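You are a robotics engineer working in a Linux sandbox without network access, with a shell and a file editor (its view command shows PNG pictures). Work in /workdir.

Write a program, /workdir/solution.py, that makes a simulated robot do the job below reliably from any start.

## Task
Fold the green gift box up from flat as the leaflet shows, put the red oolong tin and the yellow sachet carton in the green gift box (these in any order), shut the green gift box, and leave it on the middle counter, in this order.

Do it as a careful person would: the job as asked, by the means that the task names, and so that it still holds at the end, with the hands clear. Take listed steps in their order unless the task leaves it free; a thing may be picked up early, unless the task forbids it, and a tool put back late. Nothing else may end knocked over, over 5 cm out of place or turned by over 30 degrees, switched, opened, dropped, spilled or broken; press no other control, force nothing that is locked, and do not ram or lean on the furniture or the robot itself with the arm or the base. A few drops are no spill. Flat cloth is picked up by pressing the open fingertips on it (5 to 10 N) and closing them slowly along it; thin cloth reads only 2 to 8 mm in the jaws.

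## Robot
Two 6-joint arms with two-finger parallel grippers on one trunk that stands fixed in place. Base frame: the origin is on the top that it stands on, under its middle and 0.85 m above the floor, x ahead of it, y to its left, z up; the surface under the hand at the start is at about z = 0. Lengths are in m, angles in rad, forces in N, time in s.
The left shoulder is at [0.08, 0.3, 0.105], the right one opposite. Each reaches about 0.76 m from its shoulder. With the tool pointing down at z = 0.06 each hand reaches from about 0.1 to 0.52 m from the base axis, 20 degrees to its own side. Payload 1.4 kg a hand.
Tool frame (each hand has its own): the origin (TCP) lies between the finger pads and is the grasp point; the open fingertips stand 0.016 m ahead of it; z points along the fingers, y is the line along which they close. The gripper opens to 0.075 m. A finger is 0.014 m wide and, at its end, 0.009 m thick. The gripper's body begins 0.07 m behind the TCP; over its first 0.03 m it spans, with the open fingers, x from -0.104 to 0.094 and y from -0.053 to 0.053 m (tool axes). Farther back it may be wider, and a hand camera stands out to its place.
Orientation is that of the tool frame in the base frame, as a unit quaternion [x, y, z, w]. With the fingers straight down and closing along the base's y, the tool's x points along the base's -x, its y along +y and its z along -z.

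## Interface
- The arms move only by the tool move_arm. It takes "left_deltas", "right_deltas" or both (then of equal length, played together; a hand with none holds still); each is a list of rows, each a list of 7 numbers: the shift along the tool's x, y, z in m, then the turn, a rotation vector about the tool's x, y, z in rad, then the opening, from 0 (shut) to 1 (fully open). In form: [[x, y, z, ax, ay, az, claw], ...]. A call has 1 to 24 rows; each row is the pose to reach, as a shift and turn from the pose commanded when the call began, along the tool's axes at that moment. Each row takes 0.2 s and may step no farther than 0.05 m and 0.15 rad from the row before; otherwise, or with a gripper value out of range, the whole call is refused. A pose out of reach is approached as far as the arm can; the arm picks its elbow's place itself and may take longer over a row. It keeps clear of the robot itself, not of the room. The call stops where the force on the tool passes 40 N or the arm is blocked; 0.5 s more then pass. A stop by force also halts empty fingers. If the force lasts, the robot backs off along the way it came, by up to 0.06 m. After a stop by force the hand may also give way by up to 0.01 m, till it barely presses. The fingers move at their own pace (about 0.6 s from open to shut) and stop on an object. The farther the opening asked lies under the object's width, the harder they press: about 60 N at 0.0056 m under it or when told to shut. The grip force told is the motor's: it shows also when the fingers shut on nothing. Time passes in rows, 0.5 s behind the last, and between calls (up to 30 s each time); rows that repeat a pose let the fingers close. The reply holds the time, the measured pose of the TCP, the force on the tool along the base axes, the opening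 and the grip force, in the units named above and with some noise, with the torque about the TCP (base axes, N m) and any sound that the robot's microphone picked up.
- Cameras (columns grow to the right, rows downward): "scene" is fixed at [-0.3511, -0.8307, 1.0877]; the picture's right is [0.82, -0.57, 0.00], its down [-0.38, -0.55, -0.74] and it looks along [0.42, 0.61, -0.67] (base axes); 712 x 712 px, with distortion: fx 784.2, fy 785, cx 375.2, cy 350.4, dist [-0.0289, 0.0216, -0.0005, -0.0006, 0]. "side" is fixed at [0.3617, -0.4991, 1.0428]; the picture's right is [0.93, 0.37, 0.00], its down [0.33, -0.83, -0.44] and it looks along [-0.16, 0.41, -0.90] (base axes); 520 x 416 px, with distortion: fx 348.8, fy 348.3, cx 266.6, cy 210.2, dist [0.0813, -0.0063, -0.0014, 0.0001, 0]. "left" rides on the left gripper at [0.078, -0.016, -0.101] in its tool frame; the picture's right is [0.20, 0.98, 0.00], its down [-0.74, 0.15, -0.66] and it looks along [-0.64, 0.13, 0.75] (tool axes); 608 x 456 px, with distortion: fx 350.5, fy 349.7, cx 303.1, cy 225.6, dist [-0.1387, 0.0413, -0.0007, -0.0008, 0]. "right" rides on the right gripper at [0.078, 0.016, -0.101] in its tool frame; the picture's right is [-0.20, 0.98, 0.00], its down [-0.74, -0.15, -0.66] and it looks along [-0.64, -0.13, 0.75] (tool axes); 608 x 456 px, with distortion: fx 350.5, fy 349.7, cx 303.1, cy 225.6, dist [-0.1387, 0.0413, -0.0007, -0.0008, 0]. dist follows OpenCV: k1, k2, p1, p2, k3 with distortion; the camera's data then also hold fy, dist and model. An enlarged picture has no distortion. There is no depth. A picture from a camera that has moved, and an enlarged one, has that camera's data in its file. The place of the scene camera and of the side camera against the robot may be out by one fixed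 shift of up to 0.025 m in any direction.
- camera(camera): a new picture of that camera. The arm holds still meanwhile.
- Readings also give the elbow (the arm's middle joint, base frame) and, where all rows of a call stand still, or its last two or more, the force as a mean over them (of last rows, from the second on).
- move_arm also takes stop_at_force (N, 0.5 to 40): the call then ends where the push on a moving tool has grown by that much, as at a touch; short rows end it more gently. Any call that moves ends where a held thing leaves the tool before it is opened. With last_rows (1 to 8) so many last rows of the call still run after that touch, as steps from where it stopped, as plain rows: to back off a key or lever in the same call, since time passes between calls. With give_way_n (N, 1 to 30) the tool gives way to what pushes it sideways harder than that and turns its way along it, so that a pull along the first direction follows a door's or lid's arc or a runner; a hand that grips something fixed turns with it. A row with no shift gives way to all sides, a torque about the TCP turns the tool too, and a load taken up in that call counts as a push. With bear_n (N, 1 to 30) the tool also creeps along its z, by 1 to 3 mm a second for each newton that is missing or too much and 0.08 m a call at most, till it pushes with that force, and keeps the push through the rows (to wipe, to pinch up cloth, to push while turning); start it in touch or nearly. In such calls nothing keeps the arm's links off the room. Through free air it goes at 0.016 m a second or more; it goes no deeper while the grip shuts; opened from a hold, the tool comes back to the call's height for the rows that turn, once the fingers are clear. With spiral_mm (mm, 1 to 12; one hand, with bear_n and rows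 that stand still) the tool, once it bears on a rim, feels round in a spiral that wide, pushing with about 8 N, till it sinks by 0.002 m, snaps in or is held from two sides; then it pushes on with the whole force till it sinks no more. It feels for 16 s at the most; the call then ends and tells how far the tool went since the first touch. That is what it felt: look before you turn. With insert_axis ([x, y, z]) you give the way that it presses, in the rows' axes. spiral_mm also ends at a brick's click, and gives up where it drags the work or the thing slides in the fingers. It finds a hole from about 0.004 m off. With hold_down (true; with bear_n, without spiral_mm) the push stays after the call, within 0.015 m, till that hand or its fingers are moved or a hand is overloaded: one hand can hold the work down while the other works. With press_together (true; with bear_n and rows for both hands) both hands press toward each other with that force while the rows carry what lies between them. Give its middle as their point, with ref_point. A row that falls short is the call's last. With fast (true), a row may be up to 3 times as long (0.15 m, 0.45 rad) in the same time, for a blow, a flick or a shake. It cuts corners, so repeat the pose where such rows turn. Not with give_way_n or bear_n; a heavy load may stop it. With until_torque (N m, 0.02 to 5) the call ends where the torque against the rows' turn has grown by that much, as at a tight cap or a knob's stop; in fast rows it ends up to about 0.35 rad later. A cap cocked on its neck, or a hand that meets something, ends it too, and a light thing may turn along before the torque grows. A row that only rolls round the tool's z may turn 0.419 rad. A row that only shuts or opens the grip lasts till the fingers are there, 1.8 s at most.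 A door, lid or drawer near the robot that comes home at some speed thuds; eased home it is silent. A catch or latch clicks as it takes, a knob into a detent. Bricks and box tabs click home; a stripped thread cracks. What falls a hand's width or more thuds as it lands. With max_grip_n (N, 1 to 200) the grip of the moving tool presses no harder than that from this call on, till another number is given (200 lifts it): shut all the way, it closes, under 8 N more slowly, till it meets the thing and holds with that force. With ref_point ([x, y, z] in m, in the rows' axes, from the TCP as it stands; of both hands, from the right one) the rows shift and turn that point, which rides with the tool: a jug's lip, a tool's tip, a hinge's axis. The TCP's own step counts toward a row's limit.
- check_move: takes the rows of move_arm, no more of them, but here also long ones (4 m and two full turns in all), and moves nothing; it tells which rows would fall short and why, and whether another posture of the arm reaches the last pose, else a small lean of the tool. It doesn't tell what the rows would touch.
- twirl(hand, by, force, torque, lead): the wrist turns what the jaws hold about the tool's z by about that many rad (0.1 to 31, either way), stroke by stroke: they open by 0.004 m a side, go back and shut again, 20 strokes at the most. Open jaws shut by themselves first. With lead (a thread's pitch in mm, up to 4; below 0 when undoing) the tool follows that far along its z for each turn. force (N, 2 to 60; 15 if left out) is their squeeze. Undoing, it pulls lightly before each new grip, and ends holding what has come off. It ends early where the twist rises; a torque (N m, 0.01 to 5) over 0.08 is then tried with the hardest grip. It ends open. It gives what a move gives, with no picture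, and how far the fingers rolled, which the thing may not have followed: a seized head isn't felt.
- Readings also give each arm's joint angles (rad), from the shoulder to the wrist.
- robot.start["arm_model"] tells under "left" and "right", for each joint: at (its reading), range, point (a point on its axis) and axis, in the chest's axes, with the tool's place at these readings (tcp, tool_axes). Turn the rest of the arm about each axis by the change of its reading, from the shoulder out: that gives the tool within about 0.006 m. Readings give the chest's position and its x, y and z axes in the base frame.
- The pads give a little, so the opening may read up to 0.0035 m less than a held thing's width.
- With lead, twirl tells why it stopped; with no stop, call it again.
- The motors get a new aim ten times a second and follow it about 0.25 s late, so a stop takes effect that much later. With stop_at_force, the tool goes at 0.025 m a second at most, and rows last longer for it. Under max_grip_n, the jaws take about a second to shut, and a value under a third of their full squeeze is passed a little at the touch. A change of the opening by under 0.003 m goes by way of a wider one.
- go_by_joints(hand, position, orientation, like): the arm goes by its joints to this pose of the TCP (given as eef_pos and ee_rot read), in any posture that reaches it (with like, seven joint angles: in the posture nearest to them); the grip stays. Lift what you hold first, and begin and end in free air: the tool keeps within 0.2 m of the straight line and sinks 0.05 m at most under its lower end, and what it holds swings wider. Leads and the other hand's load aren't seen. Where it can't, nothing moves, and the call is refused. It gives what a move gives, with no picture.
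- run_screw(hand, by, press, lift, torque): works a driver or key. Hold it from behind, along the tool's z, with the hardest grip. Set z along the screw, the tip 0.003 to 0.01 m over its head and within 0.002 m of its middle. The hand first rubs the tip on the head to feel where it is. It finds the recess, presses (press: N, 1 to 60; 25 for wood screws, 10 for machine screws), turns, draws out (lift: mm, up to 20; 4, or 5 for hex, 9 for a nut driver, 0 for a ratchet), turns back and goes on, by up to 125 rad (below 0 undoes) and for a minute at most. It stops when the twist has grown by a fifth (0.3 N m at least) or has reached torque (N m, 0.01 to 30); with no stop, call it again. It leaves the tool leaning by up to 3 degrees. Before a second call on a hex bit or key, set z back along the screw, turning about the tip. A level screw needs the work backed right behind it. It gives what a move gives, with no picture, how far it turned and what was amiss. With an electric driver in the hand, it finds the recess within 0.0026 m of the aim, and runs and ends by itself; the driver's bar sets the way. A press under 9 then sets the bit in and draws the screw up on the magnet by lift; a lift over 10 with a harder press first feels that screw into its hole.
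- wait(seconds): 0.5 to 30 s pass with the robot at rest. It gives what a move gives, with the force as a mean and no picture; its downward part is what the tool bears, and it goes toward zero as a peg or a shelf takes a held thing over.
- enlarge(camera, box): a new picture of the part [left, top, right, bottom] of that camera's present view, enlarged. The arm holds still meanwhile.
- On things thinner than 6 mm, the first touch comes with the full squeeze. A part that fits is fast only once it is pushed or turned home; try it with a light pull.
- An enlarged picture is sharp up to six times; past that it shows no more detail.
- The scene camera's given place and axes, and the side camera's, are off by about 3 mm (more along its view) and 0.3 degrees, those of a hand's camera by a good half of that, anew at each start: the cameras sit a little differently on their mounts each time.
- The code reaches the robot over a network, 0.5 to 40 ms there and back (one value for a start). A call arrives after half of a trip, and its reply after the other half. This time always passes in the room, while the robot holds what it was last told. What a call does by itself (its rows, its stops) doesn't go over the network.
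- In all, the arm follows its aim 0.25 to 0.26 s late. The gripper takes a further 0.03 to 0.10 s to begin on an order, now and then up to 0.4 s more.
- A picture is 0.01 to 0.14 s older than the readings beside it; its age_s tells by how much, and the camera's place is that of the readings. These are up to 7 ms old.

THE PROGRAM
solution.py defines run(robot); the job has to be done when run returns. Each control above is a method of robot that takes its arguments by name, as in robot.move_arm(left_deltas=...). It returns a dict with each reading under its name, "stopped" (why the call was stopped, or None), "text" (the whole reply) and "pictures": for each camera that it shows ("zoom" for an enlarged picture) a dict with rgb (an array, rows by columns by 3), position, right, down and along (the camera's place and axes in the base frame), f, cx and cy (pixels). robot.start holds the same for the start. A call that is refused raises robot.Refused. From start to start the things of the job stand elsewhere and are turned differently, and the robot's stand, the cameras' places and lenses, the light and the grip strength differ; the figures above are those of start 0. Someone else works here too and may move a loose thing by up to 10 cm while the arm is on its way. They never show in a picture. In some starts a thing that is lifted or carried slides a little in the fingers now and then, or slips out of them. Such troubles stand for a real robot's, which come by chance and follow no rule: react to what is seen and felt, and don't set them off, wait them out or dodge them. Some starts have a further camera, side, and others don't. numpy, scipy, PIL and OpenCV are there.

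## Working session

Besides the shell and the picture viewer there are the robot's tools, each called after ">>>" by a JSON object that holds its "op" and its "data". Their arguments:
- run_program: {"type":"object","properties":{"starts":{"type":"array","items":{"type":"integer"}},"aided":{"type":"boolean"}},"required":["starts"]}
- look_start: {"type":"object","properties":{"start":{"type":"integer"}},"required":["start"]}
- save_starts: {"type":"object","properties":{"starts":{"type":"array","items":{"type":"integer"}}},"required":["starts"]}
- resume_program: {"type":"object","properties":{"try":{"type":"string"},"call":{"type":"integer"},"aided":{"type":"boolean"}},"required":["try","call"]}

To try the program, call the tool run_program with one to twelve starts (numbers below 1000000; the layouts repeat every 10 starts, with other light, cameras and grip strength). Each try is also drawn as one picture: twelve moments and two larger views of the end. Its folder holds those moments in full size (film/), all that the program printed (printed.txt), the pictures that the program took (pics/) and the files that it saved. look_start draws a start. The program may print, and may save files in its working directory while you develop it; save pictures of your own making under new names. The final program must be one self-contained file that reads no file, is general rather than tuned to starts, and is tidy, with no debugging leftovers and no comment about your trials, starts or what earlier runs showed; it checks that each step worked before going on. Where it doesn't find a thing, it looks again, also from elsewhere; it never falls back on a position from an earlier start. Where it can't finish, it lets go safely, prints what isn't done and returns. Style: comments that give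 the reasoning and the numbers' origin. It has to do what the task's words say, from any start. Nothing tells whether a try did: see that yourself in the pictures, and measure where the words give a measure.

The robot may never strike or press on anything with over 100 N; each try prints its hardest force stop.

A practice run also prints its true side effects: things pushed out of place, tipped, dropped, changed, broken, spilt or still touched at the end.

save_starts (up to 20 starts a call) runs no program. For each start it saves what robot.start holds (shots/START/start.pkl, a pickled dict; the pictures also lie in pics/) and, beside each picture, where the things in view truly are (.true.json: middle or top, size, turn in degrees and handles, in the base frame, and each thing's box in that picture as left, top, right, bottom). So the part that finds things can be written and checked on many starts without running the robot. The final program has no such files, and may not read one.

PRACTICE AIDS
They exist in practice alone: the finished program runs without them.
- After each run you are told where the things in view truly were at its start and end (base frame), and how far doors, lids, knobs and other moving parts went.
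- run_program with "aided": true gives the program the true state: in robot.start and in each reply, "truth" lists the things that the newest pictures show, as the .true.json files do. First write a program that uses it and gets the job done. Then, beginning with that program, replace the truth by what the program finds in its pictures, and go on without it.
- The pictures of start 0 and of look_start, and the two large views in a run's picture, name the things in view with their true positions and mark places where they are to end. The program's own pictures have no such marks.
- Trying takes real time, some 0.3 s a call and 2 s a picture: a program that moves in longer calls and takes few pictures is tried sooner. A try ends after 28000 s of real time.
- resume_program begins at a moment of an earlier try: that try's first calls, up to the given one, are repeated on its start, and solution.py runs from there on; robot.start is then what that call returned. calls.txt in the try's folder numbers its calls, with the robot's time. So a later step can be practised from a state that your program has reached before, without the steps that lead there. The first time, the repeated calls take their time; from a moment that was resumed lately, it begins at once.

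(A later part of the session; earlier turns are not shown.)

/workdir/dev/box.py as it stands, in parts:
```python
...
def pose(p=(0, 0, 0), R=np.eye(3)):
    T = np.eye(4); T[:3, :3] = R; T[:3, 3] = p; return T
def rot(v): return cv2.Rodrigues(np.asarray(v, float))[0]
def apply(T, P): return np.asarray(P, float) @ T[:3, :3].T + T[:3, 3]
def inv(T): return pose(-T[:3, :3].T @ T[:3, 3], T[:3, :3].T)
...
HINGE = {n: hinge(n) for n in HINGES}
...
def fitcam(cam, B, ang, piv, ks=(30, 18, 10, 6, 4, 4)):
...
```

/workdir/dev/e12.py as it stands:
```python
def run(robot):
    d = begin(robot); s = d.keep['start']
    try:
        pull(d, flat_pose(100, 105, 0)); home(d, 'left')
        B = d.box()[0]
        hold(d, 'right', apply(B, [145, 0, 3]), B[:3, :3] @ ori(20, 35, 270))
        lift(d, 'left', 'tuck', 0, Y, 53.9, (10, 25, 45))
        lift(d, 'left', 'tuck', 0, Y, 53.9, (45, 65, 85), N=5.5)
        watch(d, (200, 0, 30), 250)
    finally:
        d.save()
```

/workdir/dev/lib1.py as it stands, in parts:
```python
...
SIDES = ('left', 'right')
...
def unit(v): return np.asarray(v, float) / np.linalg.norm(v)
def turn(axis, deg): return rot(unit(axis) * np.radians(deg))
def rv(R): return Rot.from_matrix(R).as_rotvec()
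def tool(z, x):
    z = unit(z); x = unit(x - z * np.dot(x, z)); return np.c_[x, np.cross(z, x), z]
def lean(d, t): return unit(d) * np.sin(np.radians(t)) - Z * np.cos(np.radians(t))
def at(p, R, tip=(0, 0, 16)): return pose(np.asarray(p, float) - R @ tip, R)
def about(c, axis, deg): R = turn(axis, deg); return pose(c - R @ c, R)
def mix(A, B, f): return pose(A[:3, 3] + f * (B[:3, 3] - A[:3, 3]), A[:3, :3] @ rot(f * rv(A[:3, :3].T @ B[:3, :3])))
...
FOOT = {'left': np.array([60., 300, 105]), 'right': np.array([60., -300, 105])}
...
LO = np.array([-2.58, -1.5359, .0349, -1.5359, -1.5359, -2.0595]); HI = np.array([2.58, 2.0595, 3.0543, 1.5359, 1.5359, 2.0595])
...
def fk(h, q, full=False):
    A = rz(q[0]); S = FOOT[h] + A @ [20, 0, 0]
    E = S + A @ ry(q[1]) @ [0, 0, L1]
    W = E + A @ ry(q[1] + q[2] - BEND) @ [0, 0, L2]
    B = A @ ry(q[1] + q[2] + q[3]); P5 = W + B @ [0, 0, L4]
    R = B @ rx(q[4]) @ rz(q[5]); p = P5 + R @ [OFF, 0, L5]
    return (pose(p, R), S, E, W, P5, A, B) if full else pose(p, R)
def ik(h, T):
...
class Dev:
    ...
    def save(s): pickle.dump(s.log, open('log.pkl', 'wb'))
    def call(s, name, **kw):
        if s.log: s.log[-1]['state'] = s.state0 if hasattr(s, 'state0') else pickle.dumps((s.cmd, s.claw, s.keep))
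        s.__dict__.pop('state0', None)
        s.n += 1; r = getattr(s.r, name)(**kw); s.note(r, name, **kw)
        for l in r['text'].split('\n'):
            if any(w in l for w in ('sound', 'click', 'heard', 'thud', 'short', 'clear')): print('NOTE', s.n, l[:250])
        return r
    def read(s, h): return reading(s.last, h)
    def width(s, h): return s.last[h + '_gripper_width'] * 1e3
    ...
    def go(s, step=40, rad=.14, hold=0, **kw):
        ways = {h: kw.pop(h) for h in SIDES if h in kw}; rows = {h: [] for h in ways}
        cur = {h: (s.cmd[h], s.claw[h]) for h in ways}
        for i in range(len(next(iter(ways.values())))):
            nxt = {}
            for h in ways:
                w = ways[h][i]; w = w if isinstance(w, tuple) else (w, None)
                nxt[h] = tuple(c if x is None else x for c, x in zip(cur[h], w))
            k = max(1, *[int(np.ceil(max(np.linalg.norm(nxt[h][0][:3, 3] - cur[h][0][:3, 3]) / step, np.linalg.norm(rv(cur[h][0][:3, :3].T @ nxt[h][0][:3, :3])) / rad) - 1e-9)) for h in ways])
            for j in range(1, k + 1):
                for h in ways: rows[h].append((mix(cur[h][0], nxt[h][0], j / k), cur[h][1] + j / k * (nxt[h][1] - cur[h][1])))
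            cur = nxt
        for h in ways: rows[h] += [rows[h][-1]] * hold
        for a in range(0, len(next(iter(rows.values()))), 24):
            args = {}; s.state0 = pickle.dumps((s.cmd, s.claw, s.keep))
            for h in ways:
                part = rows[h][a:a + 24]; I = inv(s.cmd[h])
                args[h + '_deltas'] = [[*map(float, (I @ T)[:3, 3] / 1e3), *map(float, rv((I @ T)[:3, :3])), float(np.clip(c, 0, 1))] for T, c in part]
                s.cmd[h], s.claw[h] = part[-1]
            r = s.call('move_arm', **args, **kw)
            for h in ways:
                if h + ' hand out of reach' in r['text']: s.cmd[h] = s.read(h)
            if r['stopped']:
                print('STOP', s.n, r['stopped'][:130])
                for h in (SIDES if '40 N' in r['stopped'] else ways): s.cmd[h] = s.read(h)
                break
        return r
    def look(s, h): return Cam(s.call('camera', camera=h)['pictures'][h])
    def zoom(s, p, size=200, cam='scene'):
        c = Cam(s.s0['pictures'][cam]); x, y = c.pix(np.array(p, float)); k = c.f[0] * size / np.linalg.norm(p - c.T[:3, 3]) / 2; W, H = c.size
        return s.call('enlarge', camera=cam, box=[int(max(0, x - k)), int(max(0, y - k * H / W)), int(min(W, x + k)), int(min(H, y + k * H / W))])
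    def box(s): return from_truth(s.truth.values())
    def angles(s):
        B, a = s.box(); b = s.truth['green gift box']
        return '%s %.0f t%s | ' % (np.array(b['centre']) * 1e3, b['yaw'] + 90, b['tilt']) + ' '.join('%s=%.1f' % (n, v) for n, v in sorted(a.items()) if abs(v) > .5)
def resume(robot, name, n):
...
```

```bash
cd /workdir/dev; wc lib2.py prim.py; grep -n "^def " lib2.py prim.py; cat dry.py | head -30; python3 -m pyflakes --version
```

```text
   0    0    0 lib2.py
  89 1191 6725 prim.py
  89 1191 6725 total
prim.py:2:def span_path(P, n, along, cam, side=0, phi=50, gap=4.5, press=2.5):
prim.py:12:def seen(d, h):
prim.py:19:def slide(d, h, to, spot=(40, 0)):
prim.py:23:def span(d, h, n, along, cam, side=0, phi=50, grip=4, press=2.5, watch=None):
prim.py:32:def hold(d, h, uv, R, claw=1, press=3, B=None):
prim.py:36:def slide2(d, h, to, spot=(40, 0), press=1):
prim.py:44:def begin(robot):
prim.py:47:def corner(R, w, *dirs):
prim.py:50:def watch(d, p=(150, 0, 30), size=330):
prim.py:52:def land(d, h, T, deep=4):
prim.py:56:def lands(d, Ts, deep=3.5):
prim.py:61:def pull(d, to):
prim.py:69:def lift(d, h, n, along, cam, radius, to, pre=15, tilt=-3):
prim.py:83:def D(a): return np.array([np.cos(np.radians(a)), np.sin(np.radians(a)), 0])
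prim.py:84:def ori(az, t, cam): return turn(np.cross(D(az), Z), t) @ tool(-Z, D(cam))
prim.py:85:def tips(d, h, B=None): return apply(inv(d.box()[0] if B is None else B) @ true(d, h), [0, 0, 16])
prim.py:86:def rep(d, t, *hs):
prim.py:88:def chain_end(th, v):
"kinematic dry run of ../solution.py: reports rows out of reach"
import sys,pickle,json,glob,runpy,os,numpy as np
from scipy.spatial.transform import Rotation as Rot
exec(open('/workdir/dev/kin.py').read())
class Robot:
    class Refused(Exception): pass
    def __init__(s,st):
        s.start=pickle.load(open(f'/workdir/shots/{st}/start.pkl','rb'))
        th={}
        for f in glob.glob(f'/workdir/shots/{st}/pics/*.true.json'):
            for t in json.load(open(f))['things']: th[t['name']]=t
        s.start['truth']=list(th.values()); s.n=0
        s.P={h:(np.array(s.start[h+'_eef_pos']),Rot.from_quat(s.start[h+'_ee_rot']).as_matrix(),1) for h in FOOT}
    def rep(s):
        r={k:v for k,v in s.start.items()}; r['pictures']={}
        for h,(p,R,c) in s.P.items():
            low=min((p+R@[0,y*.0375*c,.016])[2] for y in(-1,1))
            r[h+'_eef_pos']=list(p+[0,0,max(0,-low)]); r[h+'_ee_rot']=list(Rot.from_matrix(R).as_quat()); r[h+'_gripper_width']=c*.075
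        return r
    def chk(s,h,p,R):
        q,m=ik(h,p,R)
        if m<0.02: print('!!! call',s.n,h,np.round(p*1e3),np.round(q*57.3),round(m,2))
    def go_by_joints(s,hand,position,orientation,**k):
        s.n+=1; s.P[hand]=(np.array(position),Rot.from_quat(orientation).as_matrix(),s.P[hand][2]); s.chk(hand,*s.P[hand][:2]); return s.rep()
    def move_arm(s,**k):
        s.n+=1
        for h in FOOT:
            p,R,_=s.P[h]
            for r in k.get(h+'_deltas',[]):
                s.P[h]=(p+R@r[:3],R@Rot.from_rotvec(r[3:6]).as_matrix(),r[6]); s.chk(h,*s.P[h][:2])
python3.13: No module named pyflakes
```

```bash
cd /workdir/dev; mkdir -p old; mv e[0-9].py e1[01].py self*.p* cal[23].py lag.py old/ 2>/dev/null; cp old/cal[23].py . ; cat > lib2.py <<'E'
SLACK = np.radians([.35, .2, .35, 1.35, .52, .48])
GIVE = 1 / np.array([200, 400, 280, 14, 15, 10.])
TIP = np.array([0, 0, 16.]); NIL = np.zeros(3)
def up(z): return pose([0, 0, z])
def D(a): return np.array([np.cos(np.radians(a)), np.sin(np.radians(a)), 0])
def ori(az, t, cam): return turn(np.cross(D(az), Z), t) @ tool(-Z, D(cam))
def gravq(h, q):
    T, S, E, W, P5, A, B = fk(h, q, True); ax = [Z, A[:, 1], A[:, 1], A[:, 1], B[:, 0], T[:3, 2]]; pt = [FOOT[h], S, E, W, P5, P5]
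    ms = [(1.2, (S + E) / 2, 2), (1., (E + W) / 2, 3), (.5, (W + P5) / 2, 4), (.4, P5, 5), (.8, P5 + T[:3, 2] * 70, 6)]
    return np.array([sum(9.81 * m * ((p - pt[j])[0] * ax[j][1] - (p - pt[j])[1] * ax[j][0]) for m, p, k in ms if j < k) / 1e3 for j in range(6)])
def off(h, y, q): return np.radians(y[:6] + np.r_[0, y[9:13], 0] * gravq(h, q))
def stand(h, y): R = rot(np.radians([*y[16:18], 0])); return pose(FOOT[h] - R @ FOOT[h] + y[13:16], R)
def real(h, y, q): return stand(h, y) @ fk(h, q + off(h, y, q))
def levers(h, q):
    T, S, E, W, P5, A, B = fk(h, q, True); ax = np.array([Z, A[:, 1], A[:, 1], A[:, 1], B[:, 0], T[:3, 2]])
    return np.cross(ax, apply(T, TIP) - np.array([FOOT[h], S, E, W, P5, P5])) / 1e3
def flex(y): return np.radians([0, *y[9:13], 0])
def load(d, h):
    "joint torques beyond friction, from how far the joints trail their command"
    e = ik(h, d.cmd[h])[0] - ik(h, d.read(h))[0]; return np.sign(e) * np.maximum(abs(e) - SLACK, 0) / GIVE
def true(d, h):
    y = d.keep['cal'][h]; return real(h, y, ik(h, d.read(h))[0] - flex(y) * load(d, h))
def way(w): w = w if isinstance(w, tuple) else (w,); return w + (None,) * (3 - len(w))
def move(d, step=35, rad=.08, hold=0, ff=True, **kw):
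    "waypoints: pose or (pose, claw, force that the tip is to exert); None keeps the last"
    ways = {h: kw.pop(h) for h in SIDES if h in kw}; rows = {h: [] for h in ways}; K = d.keep
    for h in ways: K.setdefault('aim', {}).setdefault(h, true(d, h)); K.setdefault('dir', {}).setdefault(h, np.zeros(6)); K.setdefault('F', {}).setdefault(h, NIL)
    cur = {h: (K['aim'][h], d.claw[h], K['F'][h]) for h in ways}
    for i in range(len(next(iter(ways.values())))):
        nxt = {h: tuple(c if x is None else x for c, x in zip(cur[h], way(ways[h][i]))) for h in ways}
        k = max(1, *[int(np.ceil(max(np.linalg.norm(nxt[h][0][:3, 3] - cur[h][0][:3, 3]) / step, np.linalg.norm(rv(cur[h][0][:3, :3].T @ nxt[h][0][:3, :3])) / rad, np.linalg.norm((nxt[h][2] - cur[h][2]) * np.array([1, 1, .2])) / 2) - 1e-9)) for h in ways])
        for j in range(1, k + 1):
            for h in ways: rows[h].append((mix(cur[h][0], nxt[h][0], j / k), *[cur[h][m] + j / k * (nxt[h][m] - cur[h][m]) for m in (1, 2)]))
        cur = nxt
    out = {}
    for h in ways:
        y = K['cal'][h]; qr = K.setdefault('q', {}).get(h, ik(h, d.read(h))[0]); e = K['dir'][h]; out[h] = []; low = 9
        for T, c, F in rows[h]:
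            q, m = ik(h, inv(stand(h, y)) @ T); q = q - off(h, y, q)
            go = abs(q - qr) > .0015
            e = np.where(go, np.sign(q - qr), e * .5); qr = np.where(go, q, qr)
            q = q + e * SLACK * ff + (GIVE + flex(y)) * (levers(h, q) @ F); low = min(low, m + .1, (HI - q).min(), (q - LO).min())
            out[h].append((fk(h, q), c))
        if low < .03: print('!! reach', h, round(low, 2))
        K['dir'][h] = e; K['aim'][h] = cur[h][0]; K['F'][h] = cur[h][2]; K['q'][h] = qr
    r = d.go(step=49, rad=.148, hold=hold, **out, **kw)
    if r['stopped']:
        for h in (SIDES if '40 N' in r['stopped'] else ways): K['aim'][h] = true(d, h); K['F'][h] = NIL
    return r
def lifted(h, T, z):
    for k in range(12):
        U = up(max(0, z - T[2, 3])) @ T; rad = unit((U[:3, 3] - FOOT[h]) * [1, 1, 0])
        U[:3, :3] = turn(np.cross(rad, Z), 4 * k) @ U[:3, :3]
        if ik(h, U)[1] > .12: return U
    return U
def travel(d, h, T, claw=None, up=100):
    "up, over by joints, down"
    A = d.keep.get('aim', {}).get(h, true(d, h)); a, b = lifted(h, A, up), lifted(h, T, up); qa, qb = ik(h, a)[0], ik(h, b)[0]
    if np.linalg.norm(A[:3, 3] - T[:3, 3]) < 60: return move(d, **{h: [(T, claw)]})
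    n = int(np.ceil(max(np.linalg.norm(a[:3, 3] - b[:3, 3]) / 33, np.linalg.norm(rv(a[:3, :3].T @ b[:3, :3])) / .075))) + 1; mid = []
    for f in np.linspace(0, 1, n)[1:]:
        M = fk(h, qa + f * (qb - qa)); M[2, 3] = a[2, 3] + f * (b[2, 3] - a[2, 3]); mid.append((M, claw))
    return move(d, **{h: [a] + mid + [(T, claw)]})
def home(d, h, z=130): travel(d, h, pose([300, 290 if h == 'left' else -290, 130], np.diag([-1., 1, -1])), up=z)
def seen(d, h):
    "box pose in this hand's calibrated frame (truth angles)"
    cam = d.look(h); M = d.read(h); T = true(d, h)
    cam.T = T @ pose(d.keep['cal'][h][6:9]) @ inv(M) @ cam.T
    B, a = d.box(); C, x, m, n, uv = fitcam(cam, B, a, T[:3, 3], ks=(14, 8, 5, 4))
    print(d.n, 'seen', h[0], x[:3], np.degrees(x[3:]), '%.2f' % m, n)
    return pose(-x[:3]) @ B if m < .5 and n > 30 else B
E
cat > prim.py <<'E'
def begin(robot):
    d = Dev(robot); B, _ = d.box(); d.keep['start'] = n = {41: 3, 29: 5, 69: 9}[round(B[1, 3])]
    d.keep['cal'] = pickle.load(open('/workdir/dev/cal.pkl', 'rb'))[n]; return d
def corner(R, w, *dirs):
    "tip corner (tool frame) farthest along the sum of dirs"
    C = np.array([[x, y * (w / 2 + 8), 16] for x in (-7, 7) for y in (-1, 1)]); return C[np.argmax(C @ R.T @ sum(dirs))]
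def watch(d, p=(150, 0, 30), size=330):
    d.zoom(apply(d.box()[0], p), size); print('   ', d.angles())
def tips(d, h, B=None): return apply(inv(d.box()[0] if B is None else B) @ true(d, h), TIP)
def rep(d, t, *hs):
    print(d.n, t, *['%s %s e%s r%s F%s w%.0f' % (h[0], tips(d, h), (apply(true(d, h), TIP) - apply(d.keep['aim'][h], TIP)).round(), np.degrees(rv(true(d, h)[:3, :3] @ d.keep['aim'][h][:3, :3].T)).round(), np.round(d.last[h + '_wrist_force']), d.width(h)) for h in hs], d.angles())
def touches(d, Ts, force=8):
    "how much higher than T the surface is felt"
    move(d, step=3, **{h: [up(3) @ T, (up(-1.5) @ T, None, -force * Z)] for h, T in Ts.items()}); out = {}
    for h, T in Ts.items():
        F = d.last[h + '_wrist_force'][2]; out[h] = apply(true(d, h), TIP)[2] - apply(T, TIP)[2] + .03 * max(F, 0); print(d.n, 'touch', h, '%.1f F%.0f' % (out[h], F))
    return out
def pull(d, to):
    B = d.box()[0]; U = B[:3, 0]; R = tool(lean(U, 9), -U); T = {}
    for h, s in zip(SIDES, (1, -1)):
        T[h] = at(apply(B, [59, s * 142, 0]), R, [7, 0, 16]); travel(d, h, up(15) @ T[h], 0)
    dz = touches(d, T); G = {h: at([52, s * 136, 0], B[:3, :3].T @ R, [7, 0, 16]) for h, s in zip(SIDES, (1, -1))}
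    move(d, step=8, rad=.03, hold=2, **{h: [(up(dz[h]) @ T[h], None, NIL), up(dz[h]) @ B @ G[h], up(dz[h]) @ to @ G[h]] for h in SIDES})
    A = {h: true(d, h) for h in SIDES}; move(d, **{h: [pose([3, 0, 3]) @ A[h], pose([3, 0, 50]) @ A[h]] for h in SIDES}); watch(d)
def hold(d, h, p, R, force=25, claw=0):
    "press the fingertips on the card at point p"
    T = at(p, R); T = up(p[2] - apply(T, corner(R, 75 * claw, -Z))[2]) @ T
    travel(d, h, up(12) @ T, claw); dz = touches(d, {h: T})[h]
    move(d, **{h: [(up(dz) @ T, None, -force * Z)]}); rep(d, 'hold', h)
def leave(d, h, off=(0, 0, 40), claw=None):
    T = true(d, h); move(d, **{h: [(T, claw, NIL), pose(off) @ T]})
def lift(d, h, n, along, cam, radius, to, N=7, tilt=3):
    "raise the free edge of panel n, whose parent lies flat, with the back of the shut jaws"
    B, a = d.box(); c, ax, out = HINGE[n]; c = c + ax * along; t0 = a[n]; dz = 0
    R = tool(lean(-out, -tilt), ax * np.sign(ax @ cam)); tip = [0, -8 * np.sign(R[:, 1] @ out), 16]
    def edge(th): th = np.radians(th); return c + (out * np.cos(th) + Z * np.sin(th)) * radius + 1.5 * (out * np.sin(th) - Z * np.cos(th))
    drop = np.clip(edge(t0)[2] - 3, 0, 12)
    def P(th, o=0, z=0): return up(dz + z - drop) @ B @ at(edge(th) + out * o, R, tip)
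    travel(d, h, P(t0, 7, 18 + drop), 0); B = seen(d, h); F = -N * B[:3, :3] @ out
    if drop < 4: dz = touches(d, {h: P(t0, 5, .4)})[h] + .4
    move(d, step=3, **{h: [(P(t0, 5), None, NIL), P(t0, 0), (P(t0), None, F)]}); rep(d, 'pre', h)
    move(d, step=1, **{h: [P(t0, 0, 2)]}); t0 += 2
    for th in to:
        move(d, step=4, **{h: [P(t) for t in np.linspace(t0, th, 4)[1:]]}); d.look(h); rep(d, th, h); t0 = th
    t0 = max(th - 25, 8)
    move(d, step=5, **{h: [(P(th - 10), None, F / 2), (P(t0, 3), None, NIL), P(t0, 10), P(t0, 10, 30)]}); d.look(h); rep(d, 'rest', h)
E
cat > b.sh <<'E'
#!/bin/bash
cd /workdir/dev; cat box.py lib1.py lib2.py "$@" > ../solution.py; python3 undef.py ../solution.py; mkdir -p /workdir/bak; cp *.py /workdir/bak/
E
cat > undef.py <<'E'
import sys,dis,builtins,types
src=open(sys.argv[1]).read(); code=compile(src,sys.argv[1],'exec'); ns={'__name__':'x'}; exec(code,ns)
def walk(c):
    for i in dis.get_instructions(c):
        if i.opname=='LOAD_GLOBAL' and i.argval not in ns and not hasattr(builtins,i.argval): print('UNDEFINED',i.argval,'in',c.co_name)
    for k in c.co_consts:
        if isinstance(k,types.CodeType): walk(k)
walk(code); print('built')
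E
sed -i '/^def D(a)/d;/^def ori(/d' clr.py; ./b.sh prim.py e12.py
```

```text
built
```

>>> {"op": "run_program", "data": {"starts": [9], "aided": true}}

```text
start 9: the program ran to its end; ended at 57 s after 37 calls; force stops 0; side effects: gift box lid is still touched; picture: runs/028_start9/film.png
truly, at the start (base frame, m): green gift box middle [0.133, 0.069, 0.002], turned -102.0 degrees; red oolong tin middle [0.289, 0.321, 0.009], turned 114.0 degrees; green gift box inside top [0.137, 0.068, 0.003], turned -102.0 degrees; yellow sachet carton middle [0.372, -0.156, 0.009], turned 23.0 degrees; middle counter top [0.23, 0.02, 0.0], turned -90.0 degrees; gift box leaflet middle [0.504, 0.117, 0.133], turned -90.0 degrees; green gift box left lid wing middle [0.311, 0.128, 0.002], turned to 0.0 degrees (shut 90.0, open 0.0); green gift box left back ear middle [0.233, 0.153, 0.002], turned to 0.0 degrees (shut 90.0, open 0.0); green gift box left inner wall middle [0.17, 0.246, 0.002], turned to -0.0 degrees (shut 90.0, open 0.0); green gift box left wall top middle [0.163, 0.213, 0.002], turned to -0.0 degrees (shut 90.0, open 0.0); green gift box left outer wall middle [0.156, 0.18, 0.002], turned to -0.0 degrees (shut 90.0, open 0.0); green gift box right lid wing middle [0.273, -0.057, 0.002], turned to 0.0 degrees (shut 90.0, open 0.0); green gift box tuck flap middle [0.367, 0.02, 0.002], turned to -0.0 degrees (shut 90.0, open 0.0); green gift box lid middle [0.292, 0.035, 0.002], turned to -0.0 degrees (shut 90.0, open 0.0); green gift box back wall middle [0.213, 0.052, 0.002], turned to -0.0 degrees (shut 90.0, open 0.0); green gift box right back ear middle [0.191, -0.048, 0.002], turned to 0.0 degrees (shut 90.0, open 0.0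)
truly, at the end (base frame, m): green gift box middle [0.098, 0.106, 0.002], turned -90.0 degrees; red oolong tin middle [0.289, 0.321, 0.009], turned 114.0 degrees; green gift box inside top [0.102, 0.106, 0.003], turned -90.0 degrees; yellow sachet carton middle [0.372, -0.156, 0.009], turned 23.0 degrees; middle counter top [0.23, 0.02, 0.0], turned -90.0 degrees; green gift box lid middle [0.261, 0.107, 0.001], turned to 0.1 degrees (shut 90.0, open 0.0); green gift box back wall middle [0.18, 0.107, 0.002], turned to -0.0 degrees (shut 90.0, open 0.0); green gift box tuck flap middle [0.328, 0.108, 0.021], turned to 47.6 degrees (shut 90.0, open 0.0); green gift box right lid wing middle [0.261, 0.013, 0.002], turned to 0.2 degrees (shut 90.0, open 0.0); green gift box left lid wing middle [0.26, 0.202, 0.002], turned to 0.2 degrees (shut 90.0, open 0.0); green gift box right back ear middle [0.179, 0.004, 0.002], turned to 0.6 degrees (shut 90.0, open 0.0); green gift box left back ear middle [0.178, 0.209, 0.002], turned to 0.2 degrees (shut 90.0, open 0.0); gift box leaflet middle [0.504, 0.117, 0.133], turned -90.0 degrees; green gift box right outer wall middle [0.099, -0.008, 0.002], turned to 0.0 degrees (shut 90.0, open 0.0); green gift box left outer wall middle [0.098, 0.22, 0.002], turned to -0.0 degrees (shut 90.0, open 0.0); green gift box right wall top middle [0.099, -0.041, 0.002], turned to 0.0 degrees (shut 90.0, open 0.0)
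truly, parts that move: green gift box left lid wing turns from 90 (shut) to 0 (open) degrees: 0 at the start, 0 to 0.2 on the way, 0.2 at the end; green gift box left back ear turns from 90 (shut) to 0 (open) degrees: 0 at the start, 0 to 0.2 on the way, 0.2 at the end; green gift box left inner wall turns from 90 (shut) to 0 (open) degrees: -0 at the start, -0 to -0 on the way, 0 at the end; green gift box left wall top turns from 90 (shut) to 0 (open) degrees: -0 at the start, -0 to 0.1 on the way, 0.1 at the end; green gift box left outer wall turns from 90 (shut) to 0 (open) degrees: -0 at the start, -0 to -0 on the way, -0 at the end; green gift box right lid wing turns from 90 (shut) to 0 (open) degrees: 0 at the start, 0 to 0.2 on the way, 0.2 at the end; green gift box tuck flap turns from 90 (shut) to 0 (open) degrees: -0 at the start, -0 to 97.5 on the way, 47.6 at the end; green gift box lid turns from 90 (shut) to 0 (open) degrees: -0 at the start, -0 to 0.1 on the way, 0.1 at the end
3 touch left -0.8 F23
3 touch right -2.3 F12
    [ 98. 106.   2.] 0 t0 | bearR=0.6
10 touch right -4.1 F9
11 hold r [144.1  -5.    0.3] e[-1. -5. -4.] r[-0. -0. -1.] F[-1.  1. 26.] w0 [ 98. 106.   2.] 0 t0 | bearR=0.6
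13 seen l [-1.1  2.9  4. ] [ 1.  -0.3  0.1] 0.13 87
14 touch left 3.8 F21
15 pre l [271.8  -5.   -0.8] e[-3. -2. -1.] r[-0.  0. -0.] F[ 8. -1.  0.] w0 [ 98. 106.   2.] 0 t0 | bearR=0.6
18 10 l [271.7  -5.    8.4] e[-3. -2. -2.] r[-0.  0. -0.] F[ 7. -3. -5.] w0 [ 98. 106.   2.] 0 t0 | bearR=0.6 tuck=9.3
20 25 l [267.5  -5.6  22.5] e[-3. -3. -1.] r[-0.  0. -0.] F[ 8. -1. -4.] w0 [ 98. 106.   2.] 0 t0 | bearR=0.6 tuck=24.9
22 45 l [256.3  -5.8  38.2] e[-4. -3. -1.] r[-0.  0. -0.] F[12. -5.  3.] w0 [ 98. 106.   2.] 0 t0 | bearR=0.6 tuck=45.9
24 rest l [279.3  -2.2  49.3] e[-3.  1.  0.] r[0. 1. 0.] F[ 1. -0. -3.] w0 [ 98. 106.   2.] 0 t0 | bearR=0.6 tuck=18.9
26 seen l [-0.7  1.5  3.7] [ 0.4 -0.4 -0.2] 0.18 92
27 pre l [270.4  -4.7   0.6] e[-2. -3. -2.] r[-1.  0.  0.] F[ 5. -3. -1.] w0 [ 98. 106.   2.] 0 t0 | bearR=0.6 tuck=18.7
30 45 l [257.6  -5.   22. ] e[-2. -4. -1.] r[-0.  0.  0.] F[10. -6.  1.] w0 [ 98. 106.   2.] 0 t0 | bearR=0.6 tuck=45.4
32 65 l [233.1  -0.9  32.4] e[-12.   1.  -2.] r[1. 2. 0.] F[ 8. -5.  1.] w0 [ 98. 106.   2.] 0 t0 | bearR=0.6 tuck=75.8
34 85 l [212.9   1.7  36.1] e[-14.   3.  -4.] r[ 1.  3. -0.] F[ 9. -4. -2.] w0 [ 98. 106.   2.] 0 t0 | bearR=0.6 tuck=97.5
36 rest l [254.7   1.9  62.1] e[-4.  3. -0.] r[0. 1. 0.] F[ 0. -0. -4.] w0 [ 98. 106.   2.] 0 t0 | bearR=0.6 tuck=47.6
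    [ 98. 106.   2.] 0 t0 | bearR=0.6 tuck=47.6
```

```bash
cd /workdir/dev; cat > e13.py <<'E'
def run(robot):
    d = resume(robot, '028_start9', 34); h = 'left'
    try:
        A = d.keep['aim'][h]; F = d.keep['F'][h]
        for k in range(2): d.call('wait', seconds=30); d.look(h); rep(d, 'wait', h)
        move(d, step=5, left=[(A, None, NIL), pose([45, 0, -5]) @ A]); d.look(h); rep(d, 'rest', h)
        d.call('wait', seconds=30); d.look(h); rep(d, 'wait', h)
        leave(d, 'right', (-20, -20, 40))
        B = d.box()[0]
        hold(d, 'right', apply(B, [125, -85, 3]), B[:3, :3] @ ori(45, 35, 270))
        for x, z in ((-5, 0), (-25, -3), (-35, -10), (-42, -18), (-45, -26)):
            move(d, step=5, left=[(pose([x, 0, z]) @ A, None, F * .5)]); d.look(h); rep(d, 'push', h)
        move(d, step=5, left=[(pose([-25, 0, 0]) @ A, None, NIL), pose([45, 0, 0]) @ A]); d.look(h); rep(d, 'rest', h)
    finally:
        d.save()
E
./b.sh prim.py e13.py
```

```text
built
```

>>> {"op": "resume_program", "data": {"try": "028_start9", "call": 34, "aided": true}}

```text
start 9: the program ran to its end; ended at 166 s after 24 calls; force stops 0; side effects: counter is still touched; picture: runs/029_start9/film.png
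truly, at the start (base frame, m): green gift box middle [0.133, 0.069, 0.002], turned -102.0 degrees; red oolong tin middle [0.289, 0.321, 0.009], turned 114.0 degrees; green gift box inside top [0.137, 0.068, 0.003], turned -102.0 degrees; yellow sachet carton middle [0.372, -0.156, 0.009], turned 23.0 degrees; middle counter top [0.23, 0.02, 0.0], turned -90.0 degrees; gift box leaflet middle [0.504, 0.117, 0.133], turned -90.0 degrees; green gift box left lid wing middle [0.311, 0.128, 0.002], turned to 0.0 degrees (shut 90.0, open 0.0); green gift box left back ear middle [0.233, 0.153, 0.002], turned to 0.0 degrees (shut 90.0, open 0.0); green gift box left inner wall middle [0.17, 0.246, 0.002], turned to -0.0 degrees (shut 90.0, open 0.0); green gift box left wall top middle [0.163, 0.213, 0.002], turned to -0.0 degrees (shut 90.0, open 0.0); green gift box left outer wall middle [0.156, 0.18, 0.002], turned to -0.0 degrees (shut 90.0, open 0.0); green gift box right lid wing middle [0.273, -0.057, 0.002], turned to 0.0 degrees (shut 90.0, open 0.0); green gift box tuck flap middle [0.367, 0.02, 0.002], turned to -0.0 degrees (shut 90.0, open 0.0); green gift box lid middle [0.292, 0.035, 0.002], turned to -0.0 degrees (shut 90.0, open 0.0); green gift box back wall middle [0.213, 0.052, 0.002], turned to -0.0 degrees (shut 90.0, open 0.0); green gift box right back ear middle [0.191, -0.048, 0.002], turned to 0.0 degrees (shut 90.0, open 0.0)
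truly, at the end (base frame, m): green gift box middle [0.098, 0.105, 0.002], turned -90.0 degrees; red oolong tin middle [0.289, 0.321, 0.009], turned 114.0 degrees; green gift box inside top [0.102, 0.105, 0.003], turned -90.0 degrees; yellow sachet carton middle [0.372, -0.156, 0.009], turned 23.0 degrees; middle counter top [0.23, 0.02, 0.0], turned -90.0 degrees; green gift box right back ear middle [0.179, 0.003, 0.002], turned to 0.8 degrees (shut 90.0, open 0.0); green gift box right lid wing middle [0.261, 0.012, 0.002], turned to 0.2 degrees (shut 90.0, open 0.0); gift box leaflet middle [0.504, 0.117, 0.133], turned -90.0 degrees; green gift box tuck flap middle [0.324, 0.107, 0.024], turned to 56.8 degrees (shut 90.0, open 0.0); green gift box back wall middle [0.18, 0.106, 0.002], turned to -0.0 degrees (shut 90.0, open 0.0); green gift box lid middle [0.26, 0.106, 0.002], turned to 0.0 degrees (shut 90.0, open 0.0); green gift box right outer wall middle [0.098, -0.009, 0.002], turned to 0.0 degrees (shut 90.0, open 0.0); green gift box right wall top middle [0.098, -0.042, 0.002], turned to 0.0 degrees (shut 90.0, open 0.0); green gift box right inner wall middle [0.099, -0.075, 0.002], turned to -0.0 degrees (shut 90.0, open 0.0); green gift box left lid wing middle [0.259, 0.201, 0.002], turned to 0.3 degrees (shut 90.0, open 0.0); green gift box right front ear middle [0.018, 0.002, 0.002], turned to 0.0 degrees (shut 90.0, open 0.0)
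truly, parts that move: green gift box left lid wing turns from 90 (shut) to 0 (open) degrees: 0 at the start, 0 to 0.3 on the way, 0.3 at the end; green gift box left back ear turns from 90 (shut) to 0 (open) degrees: 0 at the start, 0 to 0.6 on the way, 0.6 at the end; green gift box left inner wall turns from 90 (shut) to 0 (open) degrees: -0 at the start, -0 to -0 on the way, -0 at the end; green gift box left wall top turns from 90 (shut) to 0 (open) degrees: -0 at the start, -0 to 0.2 on the way, 0.2 at the end; green gift box left outer wall turns from 90 (shut) to 0 (open) degrees: -0 at the start, -0 to -0 on the way, 0 at the end; green gift box right lid wing turns from 90 (shut) to 0 (open) degrees: 0 at the start, 0 to 0.2 on the way, 0.2 at the end; green gift box tuck flap turns from 90 (shut) to 0 (open) degrees: -0 at the start, -0 to 97.4 on the way, 56.8 at the end; green gift box lid turns from 90 (shut) to 0 (open) degrees: -0 at the start, -0 to 0.1 on the way, 0 at the end
36 wait l [213.4   2.   37.1] e[-46.   3. -25.] r[1. 3. 0.] F[ 4. -0. -3.] w0 [ 98. 106.   2.] 0 t0 | bearL=0.6 bearR=0.8 tuck=97.4
38 wait l [213.2   2.   37.4] e[-46.   3. -25.] r[1. 3. 0.] F[ 4.  0. -2.] w0 [ 98. 106.   2.] 0 t0 | bearL=0.6 bearR=0.8 tuck=97.4
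40 rest l [302.    2.5  58.9] e[-2.  4.  2.] r[0. 1. 0.] F[-6.  4. -2.] w0 [ 98. 106.   2.] 0 t0 | bearL=0.6 bearR=0.8 tuck=56.9
42 wait l [302.    2.8  58.6] e[-2.  4.  1.] r[0. 1. 0.] F[-3.  2. -2.] w0 [ 98. 106.   2.] 0 t0 | bearL=0.6 bearR=0.8 tuck=56.8
NOTE 44 right hand out of reach, approached as far as the arm can: row 2 (row 2: the arm would meet the other arm; short by 0.011 m and 0.0 rad)
45 touch right -5.7 F8
46 hold r [122.  -98.9  -0.2] e[ -3. -14.  -4.] r[-2.  1. -1.] F[-1.  1. 25.] w0 [ 98. 105.   2.] 0 t0 | bearL=0.6 bearR=0.8 tuck=56.8
48 push l [254.9  -2.9  58.8] e[ 1. -2. -3.] r[-1. -0. -0.] F[ 6. -4.  1.] w0 [ 98. 105.   2.] 0 t0 | bearL=0.6 bearR=0.8 tuck=56.8
50 push l [234.6  -4.   57. ] e[ 1. -4. -2.] r[-1. -0. -0.] F[ 6. -4.  2.] w0 [ 98. 105.   2.] 0 t0 | bearL=0.6 bearR=0.8 tuck=56.8
52 push l [224.1  -3.5  51.3] e[ 0. -3. -1.] r[-0. -1. -0.] F[ 5. -4.  1.] w0 [ 98. 105.   2.] 0 t0 | bearL=0.6 bearR=0.8 tuck=56.8
54 push l [217.9  -3.   43.1] e[ 1. -2. -1.] r[-0. -0. -0.] F[ 6. -5.  0.] w0 [ 98. 105.   2.] 0 t0 | bearL=0.6 bearR=0.8 tuck=56.8
56 push l [214.9  -2.5  34.9] e[ 1. -2. -1.] r[-0. -0. -0.] F[ 4. -4. -0.] w0 [ 98. 105.   2.] 0 t0 | bearL=0.6 bearR=0.8 tuck=56.8
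58 rest l [303.8   3.9  65.6] e[-0.  4.  3.] r[0. 0. 0.] F[-8.  5. -2.] w0 [ 98. 105.   2.] 0 t0 | bearL=0.6 bearR=0.8 tuck=56.8
```

```bash
cd /workdir/dev; python3 - <<'E'
s=open('lib1.py').read()
s=s.replace("args = {}; s.state0 = pickle.dumps((s.cmd, s.claw, s.keep))","args = {}; s.mark()").replace("    def read(s, h):","    def mark(s): s.__dict__.setdefault('state0', pickle.dumps((s.cmd, s.claw, s.keep)))\n    def read(s, h):")
open('lib1.py','w').write(s)
s=open('lib2.py').read()
s=s.replace("rows = {h: [] for h in ways}; K = d.keep\n","rows = {h: [] for h in ways}; K = d.keep; d.mark()\n")
open('lib2.py','w').write(s)
s=open('prim.py').read()
s=s.replace("[up(3) @ T, (up(-1.5) @ T, None, -force * Z)]","[up(3) @ T, up(-5) @ T]")
open('prim.py','w').write(s)
E
cat > e13.py <<'E'
def run(robot):
    d = resume(robot, '028_start9', 37); h = 'left'
    try:
        leave(d, 'right', (-20, -20, 40))
        B = d.box()[0]
        hold(d, 'right', apply(B, [125, -50, 3]), B[:3, :3] @ ori(45, 35, 270))
        R = ori(0, 0, 90)
        def P(u, z): return B @ at([u, 25, z], R, [0, 8, 16])
        move(d, left=[P(265, 60), P(265, 25)])
        for tgt in ([(245, 25), (225, 33), (205, 36), (190, 33)], [(205, 36), (185, 33), (177, 22)], [(205, 36), (185, 36), (178, 22), (178, 12)], [(205, 36), (185, 36), (178, 22), (178, 6)]):
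            move(d, step=5, left=[(P(*p), None, -3 * X) for p in tgt]); d.look(h); rep(d, 'push', h)
            move(d, step=6, left=[(P(*p), None, NIL) for p in tgt[::-1] + [(260, 35)]]); d.look(h); rep(d, 'rest', h)
    finally:
        d.save()
E
./b.sh prim.py e13.py
```

```text
built
```

>>> {"op": "resume_program", "data": {"try": "028_start9", "call": 37, "aided": true}}

```text
start 9: the program ran to its end; ended at 88 s after 22 calls; force stops 0; side effects: gift box lid is still touched; picture: runs/030_start9/film.png
truly, at the start (base frame, m): green gift box middle [0.133, 0.069, 0.002], turned -102.0 degrees; red oolong tin middle [0.289, 0.321, 0.009], turned 114.0 degrees; green gift box inside top [0.137, 0.068, 0.003], turned -102.0 degrees; yellow sachet carton middle [0.372, -0.156, 0.009], turned 23.0 degrees; middle counter top [0.23, 0.02, 0.0], turned -90.0 degrees; gift box leaflet middle [0.504, 0.117, 0.133], turned -90.0 degrees; green gift box left lid wing middle [0.311, 0.128, 0.002], turned to 0.0 degrees (shut 90.0, open 0.0); green gift box left back ear middle [0.233, 0.153, 0.002], turned to 0.0 degrees (shut 90.0, open 0.0); green gift box left inner wall middle [0.17, 0.246, 0.002], turned to -0.0 degrees (shut 90.0, open 0.0); green gift box left wall top middle [0.163, 0.213, 0.002], turned to -0.0 degrees (shut 90.0, open 0.0); green gift box left outer wall middle [0.156, 0.18, 0.002], turned to -0.0 degrees (shut 90.0, open 0.0); green gift box right lid wing middle [0.273, -0.057, 0.002], turned to 0.0 degrees (shut 90.0, open 0.0); green gift box tuck flap middle [0.367, 0.02, 0.002], turned to -0.0 degrees (shut 90.0, open 0.0); green gift box lid middle [0.292, 0.035, 0.002], turned to -0.0 degrees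 (shut 90.0, open 0.0); green gift box back wall middle [0.213, 0.052, 0.002], turned to -0.0 degrees (shut 90.0, open 0.0); green gift box right back ear middle [0.191, -0.048, 0.002], turned to 0.0 degrees (shut 90.0, open 0.0)
truly, at the end (base frame, m): green gift box middle [0.095, 0.103, 0.002], turned -89.0 degrees; red oolong tin middle [0.289, 0.321, 0.009], turned 114.0 degrees; green gift box inside top [0.099, 0.103, 0.003], turned -89.0 degrees; yellow sachet carton middle [0.372, -0.156, 0.009], turned 23.0 degrees; middle counter top [0.23, 0.02, 0.0], turned -90.0 degrees; green gift box lid middle [0.257, 0.105, 0.002], turned to 0.2 degrees (shut 90.0, open 0.0); green gift box right lid wing middle [0.258, 0.011, 0.002], turned to 0.4 degrees (shut 90.0, open 0.0); green gift box right back ear middle [0.177, 0.002, 0.002], turned to 0.8 degrees (shut 90.0, open 0.0); green gift box back wall middle [0.177, 0.104, 0.002], turned to -0.1 degrees (shut 90.0, open 0.0); green gift box tuck flap middle [0.329, 0.106, 0.017], turned to 36.0 degrees (shut 90.0, open 0.0); green gift box left lid wing middle [0.256, 0.2, 0.002], turned to 0.2 degrees (shut 90.0, open 0.0); green gift box left back ear middle [0.174, 0.207, 0.002], turned to 0.6 degrees (shut 90.0, open 0.0); green gift box right outer wall middle [0.096, -0.011, 0.002], turned to 0.0 degrees (shut 90.0, open 0.0); green gift box right wall top middle [0.097, -0.044, 0.002], turned to 0.0 degrees (shut 90.0, open 0.0); green gift box right inner wall middle [0.097, -0.077, 0.002], turned to -0.0 degrees (shut 90.0, open 0.0); green gift box left outer wall middle [0.093, 0.217, 0.002], turned to -0.0 degrees (shut 90.0, open 0.0)
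truly, parts that move: green gift box left lid wing turns from 90 (shut) to 0 (open) degrees: 0 at the start, 0 to 0.2 on the way, 0.2 at the end; green gift box left back ear turns from 90 (shut) to 0 (open) degrees: 0 at the start, 0 to 0.6 on the way, 0.6 at the end; green gift box left inner wall turns from 90 (shut) to 0 (open) degrees: -0 at the start, -0 to -0 on the way, -0 at the end; green gift box left wall top turns from 90 (shut) to 0 (open) degrees: -0 at the start, -0 to -0 on the way, -0 at the end; green gift box left outer wall turns from 90 (shut) to 0 (open) degrees: -0 at the start, -0 to -0 on the way, -0 at the end; green gift box right lid wing turns from 90 (shut) to 0 (open) degrees: 0 at the start, 0 to 0.4 on the way, 0.4 at the end; green gift box tuck flap turns from 90 (shut) to 0 (open) degrees: -0 at the start, -0 to 97.1 on the way, 36 at the end; green gift box lid turns from 90 (shut) to 0 (open) degrees: -0 at the start, -0 to 0.2 on the way, 0.2 at the end
40 touch right -4.1 F7
41 hold r [126.7 -51.    3.7] e[ 2. -0. -1.] r[ 0. -1. -0.] F[ 3.  1. 16.] w0 [ 98. 106.   2.] 0 t0 | bearL=0.6 bearR=0.8 tuck=47.5
44 push l [180.9  24.9  34.1] e[-1.  1.  1.] r[ 0. -0.  1.] F[10.  1.  6.] w0 [ 98. 106.   2.] 0 t0 | bearL=0.6 bearR=0.8 tuck=36.0
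46 rest l [249.6  26.5  37. ] e[-2.  3.  2.] r[0. 0. 1.] F[-5.  3. -2.] w0 [ 98. 106.   2.] 0 t0 | bearL=0.6 bearR=0.8 tuck=36.0
NOTE 47 left hand out of reach, approached as far as the arm can: row 20 (row 20: the arm would meet the other arm; short by 0.004 m and 0.0 rad)
48 push l [181.2  19.5  26.9] e[11. -5.  5.] r[-1. -3.  2.] F[15.  3.  8.] w0 [ 97. 105.   2.] 0 t0 | bearL=0.6 bearR=0.8 tuck=36.0
NOTE 49 left hand out of reach, approached as far as the arm can: row 1 (row 1: the arm would meet the other arm; short by 0.018 m and 0.07 rad)
50 rest l [181.1  19.5  26.9] e[-72.  -5.  -8.] r[-1. -3.  2.] F[14.  3.  8.] w0 [ 97. 105.   2.] 0 t0 | bearL=0.6 bearR=0.8 tuck=36.0
NOTE 51 left hand out of reach, approached as far as the arm can: row 17 (row 17: the arm would meet the other arm; short by 0.005 m and 0.0 rad)
52 push l [175.1  24.9  33.1] e[ 3.  2. 21.] r[ 1.  2. -1.] F[16.  3.  7.] w0 [ 96. 104.   2.] 1 t0 | bearL=0.6 bearR=0.8 tuck=36.0
NOTE 53 left hand out of reach, approached as far as the arm can: row 1 (row 1: the arm would meet the other arm; short by 0.022 m and 0.017 rad)
54 rest l [175.8  25.   33. ] e[-80.   2.  -2.] r[ 1.  2. -1.] F[16.  5. 10.] w0 [ 95. 104.   2.] 1 t0 | bearL=0.6 bearR=0.8 tuck=36.0
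NOTE 55 left hand out of reach, approached as far as the arm can: row 17 (row 17: the arm would meet the other arm; short by 0.006 m and 0.0 rad)
NOTE 56 left hand out of reach, approached as far as the arm can: row 1 (row 1: the arm would meet the other arm; short by 0.029 m and 0.017 rad)
57 push l [173.8  23.4  31.7] e[ 0. -1. 26.] r[-0.  2.  1.] F[16.  3.  7.] w0 [ 95. 103.   2.] 1 t0 | bearL=0.6 bearR=0.8 tuck=36.0
NOTE 58 left hand out of reach, approached as far as the arm can: row 1 (row 1: the arm would meet the other arm; short by 0.028 m and 0.017 rad)
59 rest l [173.5  23.5  31.5] e[-82.  -0.  -3.] r[-1.  2.  1.] F[15.  4. 11.] w0 [ 95. 103.   2.] 1 t0 | bearL=0.6 bearR=0.8 tuck=36.0
```

```bash
cd /workdir/dev; cat > e13.py <<'E'
def run(robot):
    d = resume(robot, '028_start9', 37); h = 'left'
    try:
        leave(d, 'right', (-20, -20, 40)); home(d, 'right')
        B = d.box()[0]; c, ax, out = HINGE['tuck']; c = c + [0, 3, 0]
        R = ori(0, 0, 90); T = at(c + 14 * Z, R)
        move(d, left=[(B @ pose([22, 0, 45]) @ T, .9), B @ pose([22, 0, 0]) @ T]); rep(d, 'open', h)
        move(d, step=3, hold=3, left=[(B @ T, 0)]); d.look(h); rep(d, 'shut', h)
        def P(th): return B @ about(c, ax, th - 90) @ T
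        for th in (110, 130, 150):
            move(d, rad=.06, left=[(P(t), 0, -5 * Z) for t in np.linspace(90, th, 5)]); watch(d, (200, 0, 30), 250); rep(d, th, h)
            move(d, rad=.06, left=[(P(t), 0, NIL) for t in np.linspace(th, 90, 5)] + [(B @ pose([10, 0, 0]) @ T, .9)], hold=3); d.look(h); rep(d, 'rest', h)
            B = d.box()[0]; move(d, step=3, hold=3, left=[(B @ T, 0)])
    finally:
        d.save()
E
./b.sh prim.py e13.py
```

```text
built
```

>>> {"op": "resume_program", "data": {"try": "028_start9", "call": 37, "aided": true}}

```text
start 9: the program crashed; ended at 60 s after 3 calls; force stops 0; side effects: none; picture: runs/031_start9/film.png
truly, at the start (base frame, m): green gift box middle [0.133, 0.069, 0.002], turned -102.0 degrees; red oolong tin middle [0.289, 0.321, 0.009], turned 114.0 degrees; green gift box inside top [0.137, 0.068, 0.003], turned -102.0 degrees; yellow sachet carton middle [0.372, -0.156, 0.009], turned 23.0 degrees; middle counter top [0.23, 0.02, 0.0], turned -90.0 degrees; gift box leaflet middle [0.504, 0.117, 0.133], turned -90.0 degrees; green gift box left lid wing middle [0.311, 0.128, 0.002], turned to 0.0 degrees (shut 90.0, open 0.0); green gift box left back ear middle [0.233, 0.153, 0.002], turned to 0.0 degrees (shut 90.0, open 0.0); green gift box left inner wall middle [0.17, 0.246, 0.002], turned to -0.0 degrees (shut 90.0, open 0.0); green gift box left wall top middle [0.163, 0.213, 0.002], turned to -0.0 degrees (shut 90.0, open 0.0); green gift box left outer wall middle [0.156, 0.18, 0.002], turned to -0.0 degrees (shut 90.0, open 0.0); green gift box right lid wing middle [0.273, -0.057, 0.002], turned to 0.0 degrees (shut 90.0, open 0.0); green gift box tuck flap middle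 [0.367, 0.02, 0.002], turned to -0.0 degrees (shut 90.0, open 0.0); green gift box lid middle [0.292, 0.035, 0.002], turned to -0.0 degrees (shut 90.0, open 0.0); green gift box back wall middle [0.213, 0.052, 0.002], turned to -0.0 degrees (shut 90.0, open 0.0); green gift box right back ear middle [0.191, -0.048, 0.002], turned to 0.0 degrees (shut 90.0, open 0.0)
truly, at the end (base frame, m): green gift box middle [0.098, 0.105, 0.002], turned -90.0 degrees; red oolong tin middle [0.289, 0.321, 0.009], turned 114.0 degrees; green gift box inside top [0.102, 0.105, 0.003], turned -90.0 degrees; yellow sachet carton middle [0.372, -0.156, 0.009], turned 23.0 degrees; middle counter top [0.23, 0.02, 0.0], turned -90.0 degrees; green gift box tuck flap middle [0.328, 0.107, 0.021], turned to 47.5 degrees (shut 90.0, open 0.0); green gift box lid middle [0.26, 0.106, 0.002], turned to 0.0 degrees (shut 90.0, open 0.0); green gift box back wall middle [0.18, 0.106, 0.002], turned to -0.0 degrees (shut 90.0, open 0.0); gift box leaflet middle [0.504, 0.117, 0.133], turned -90.0 degrees; green gift box right back ear middle [0.179, 0.003, 0.002], turned to 0.8 degrees (shut 90.0, open 0.0); green gift box right lid wing middle [0.261, 0.012, 0.002], turned to 0.2 degrees (shut 90.0, open 0.0); green gift box left lid wing middle [0.259, 0.201, 0.002], turned to 0.2 degrees (shut 90.0, open 0.0); green gift box left back ear middle [0.178, 0.208, 0.002], turned to 0.6 degrees (shut 90.0, open 0.0); green gift box right outer wall middle [0.098, -0.009, 0.002], turned to 0.0 degrees (shut 90.0, open 0.0); green gift box right wall top middle [0.098, -0.042, 0.002], turned to 0.0 degrees (shut 90.0, open 0.0); green gift box left outer wall middle [0.097, 0.219, 0.002], turned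 to -0.0 degrees (shut 90.0, open 0.0)
truly, parts that move: green gift box left lid wing turns from 90 (shut) to 0 (open) degrees: 0 at the start, 0 to 0.2 on the way, 0.2 at the end; green gift box left back ear turns from 90 (shut) to 0 (open) degrees: 0 at the start, 0 to 0.6 on the way, 0.6 at the end; green gift box left inner wall turns from 90 (shut) to 0 (open) degrees: -0 at the start, -0 to -0 on the way, -0 at the end; green gift box left wall top turns from 90 (shut) to 0 (open) degrees: -0 at the start, -0 to -0 on the way, -0 at the end; green gift box left outer wall turns from 90 (shut) to 0 (open) degrees: -0 at the start, -0 to -0 on the way, -0 at the end; green gift box right lid wing turns from 90 (shut) to 0 (open) degrees: 0 at the start, 0 to 0.2 on the way, 0.2 at the end; green gift box tuck flap turns from 90 (shut) to 0 (open) degrees: -0 at the start, -0 to 97.1 on the way, 47.5 at the end; green gift box lid turns from 90 (shut) to 0 (open) degrees: -0 at the start, -0 to 0.1 on the way, 0 at the end
NOTE 39 right hand out of reach, approached as far as the arm can: row 3 (row 3: the arm would meet the other arm; short by 0.01 m and 0.0 rad)
Traceback (most recent call last):
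  File "solution.py", line 366, in run
    leave(d, 'right', (-20, -20, 40)); home(d, 'right')
                                       ~~~~^^^^^^^^^^^^
  File "solution.py", line 309, in home
    def home(d, h, z=130): travel(d, h, pose([300, 290 if h == 'left' else -290, 130], np.diag([-1., 1, -1])), up=z)
                           ~~~~~~^^^^^^^^^^^^^^^^^^^^^^^^^^^^^^^^^^^^^^^^^^^^^^^^^^^^^^^^^^^^^^^^^^^^^^^^^^^^^^^^^^^
  File "solution.py", line 308, in travel
    return move(d, **{h: [a] + mid + [(T, claw)]})
  File "solution.py", line 291, in move
    r = d.go(step=49, rad=.148, hold=hold, **out, **kw)
  File "solution.py", line 221, in go
    r = s.call('move_arm', **args, **kw)
  File "solution.py", line 189, in call
    s.n += 1; r = getattr(s.r, name)(**kw); s.note(r, name, **kw)
                  ~~~~~~~~~~~~~~~~~~^^^^^^
Refused: row 1 steps farther than a row can; nothing moved
```

```bash
cd /workdir/dev; sed -i "s/leave(d, 'right', (-20, -20, 40)); home(d, 'right')/leave(d, 'right', (-10, -10, 15)); move(d, right=[pose([0, -130, 20]) @ d.keep['aim']['right']]); home(d, 'right')/" e13.py; ./b.sh prim.py e13.py
```

```text
built
```

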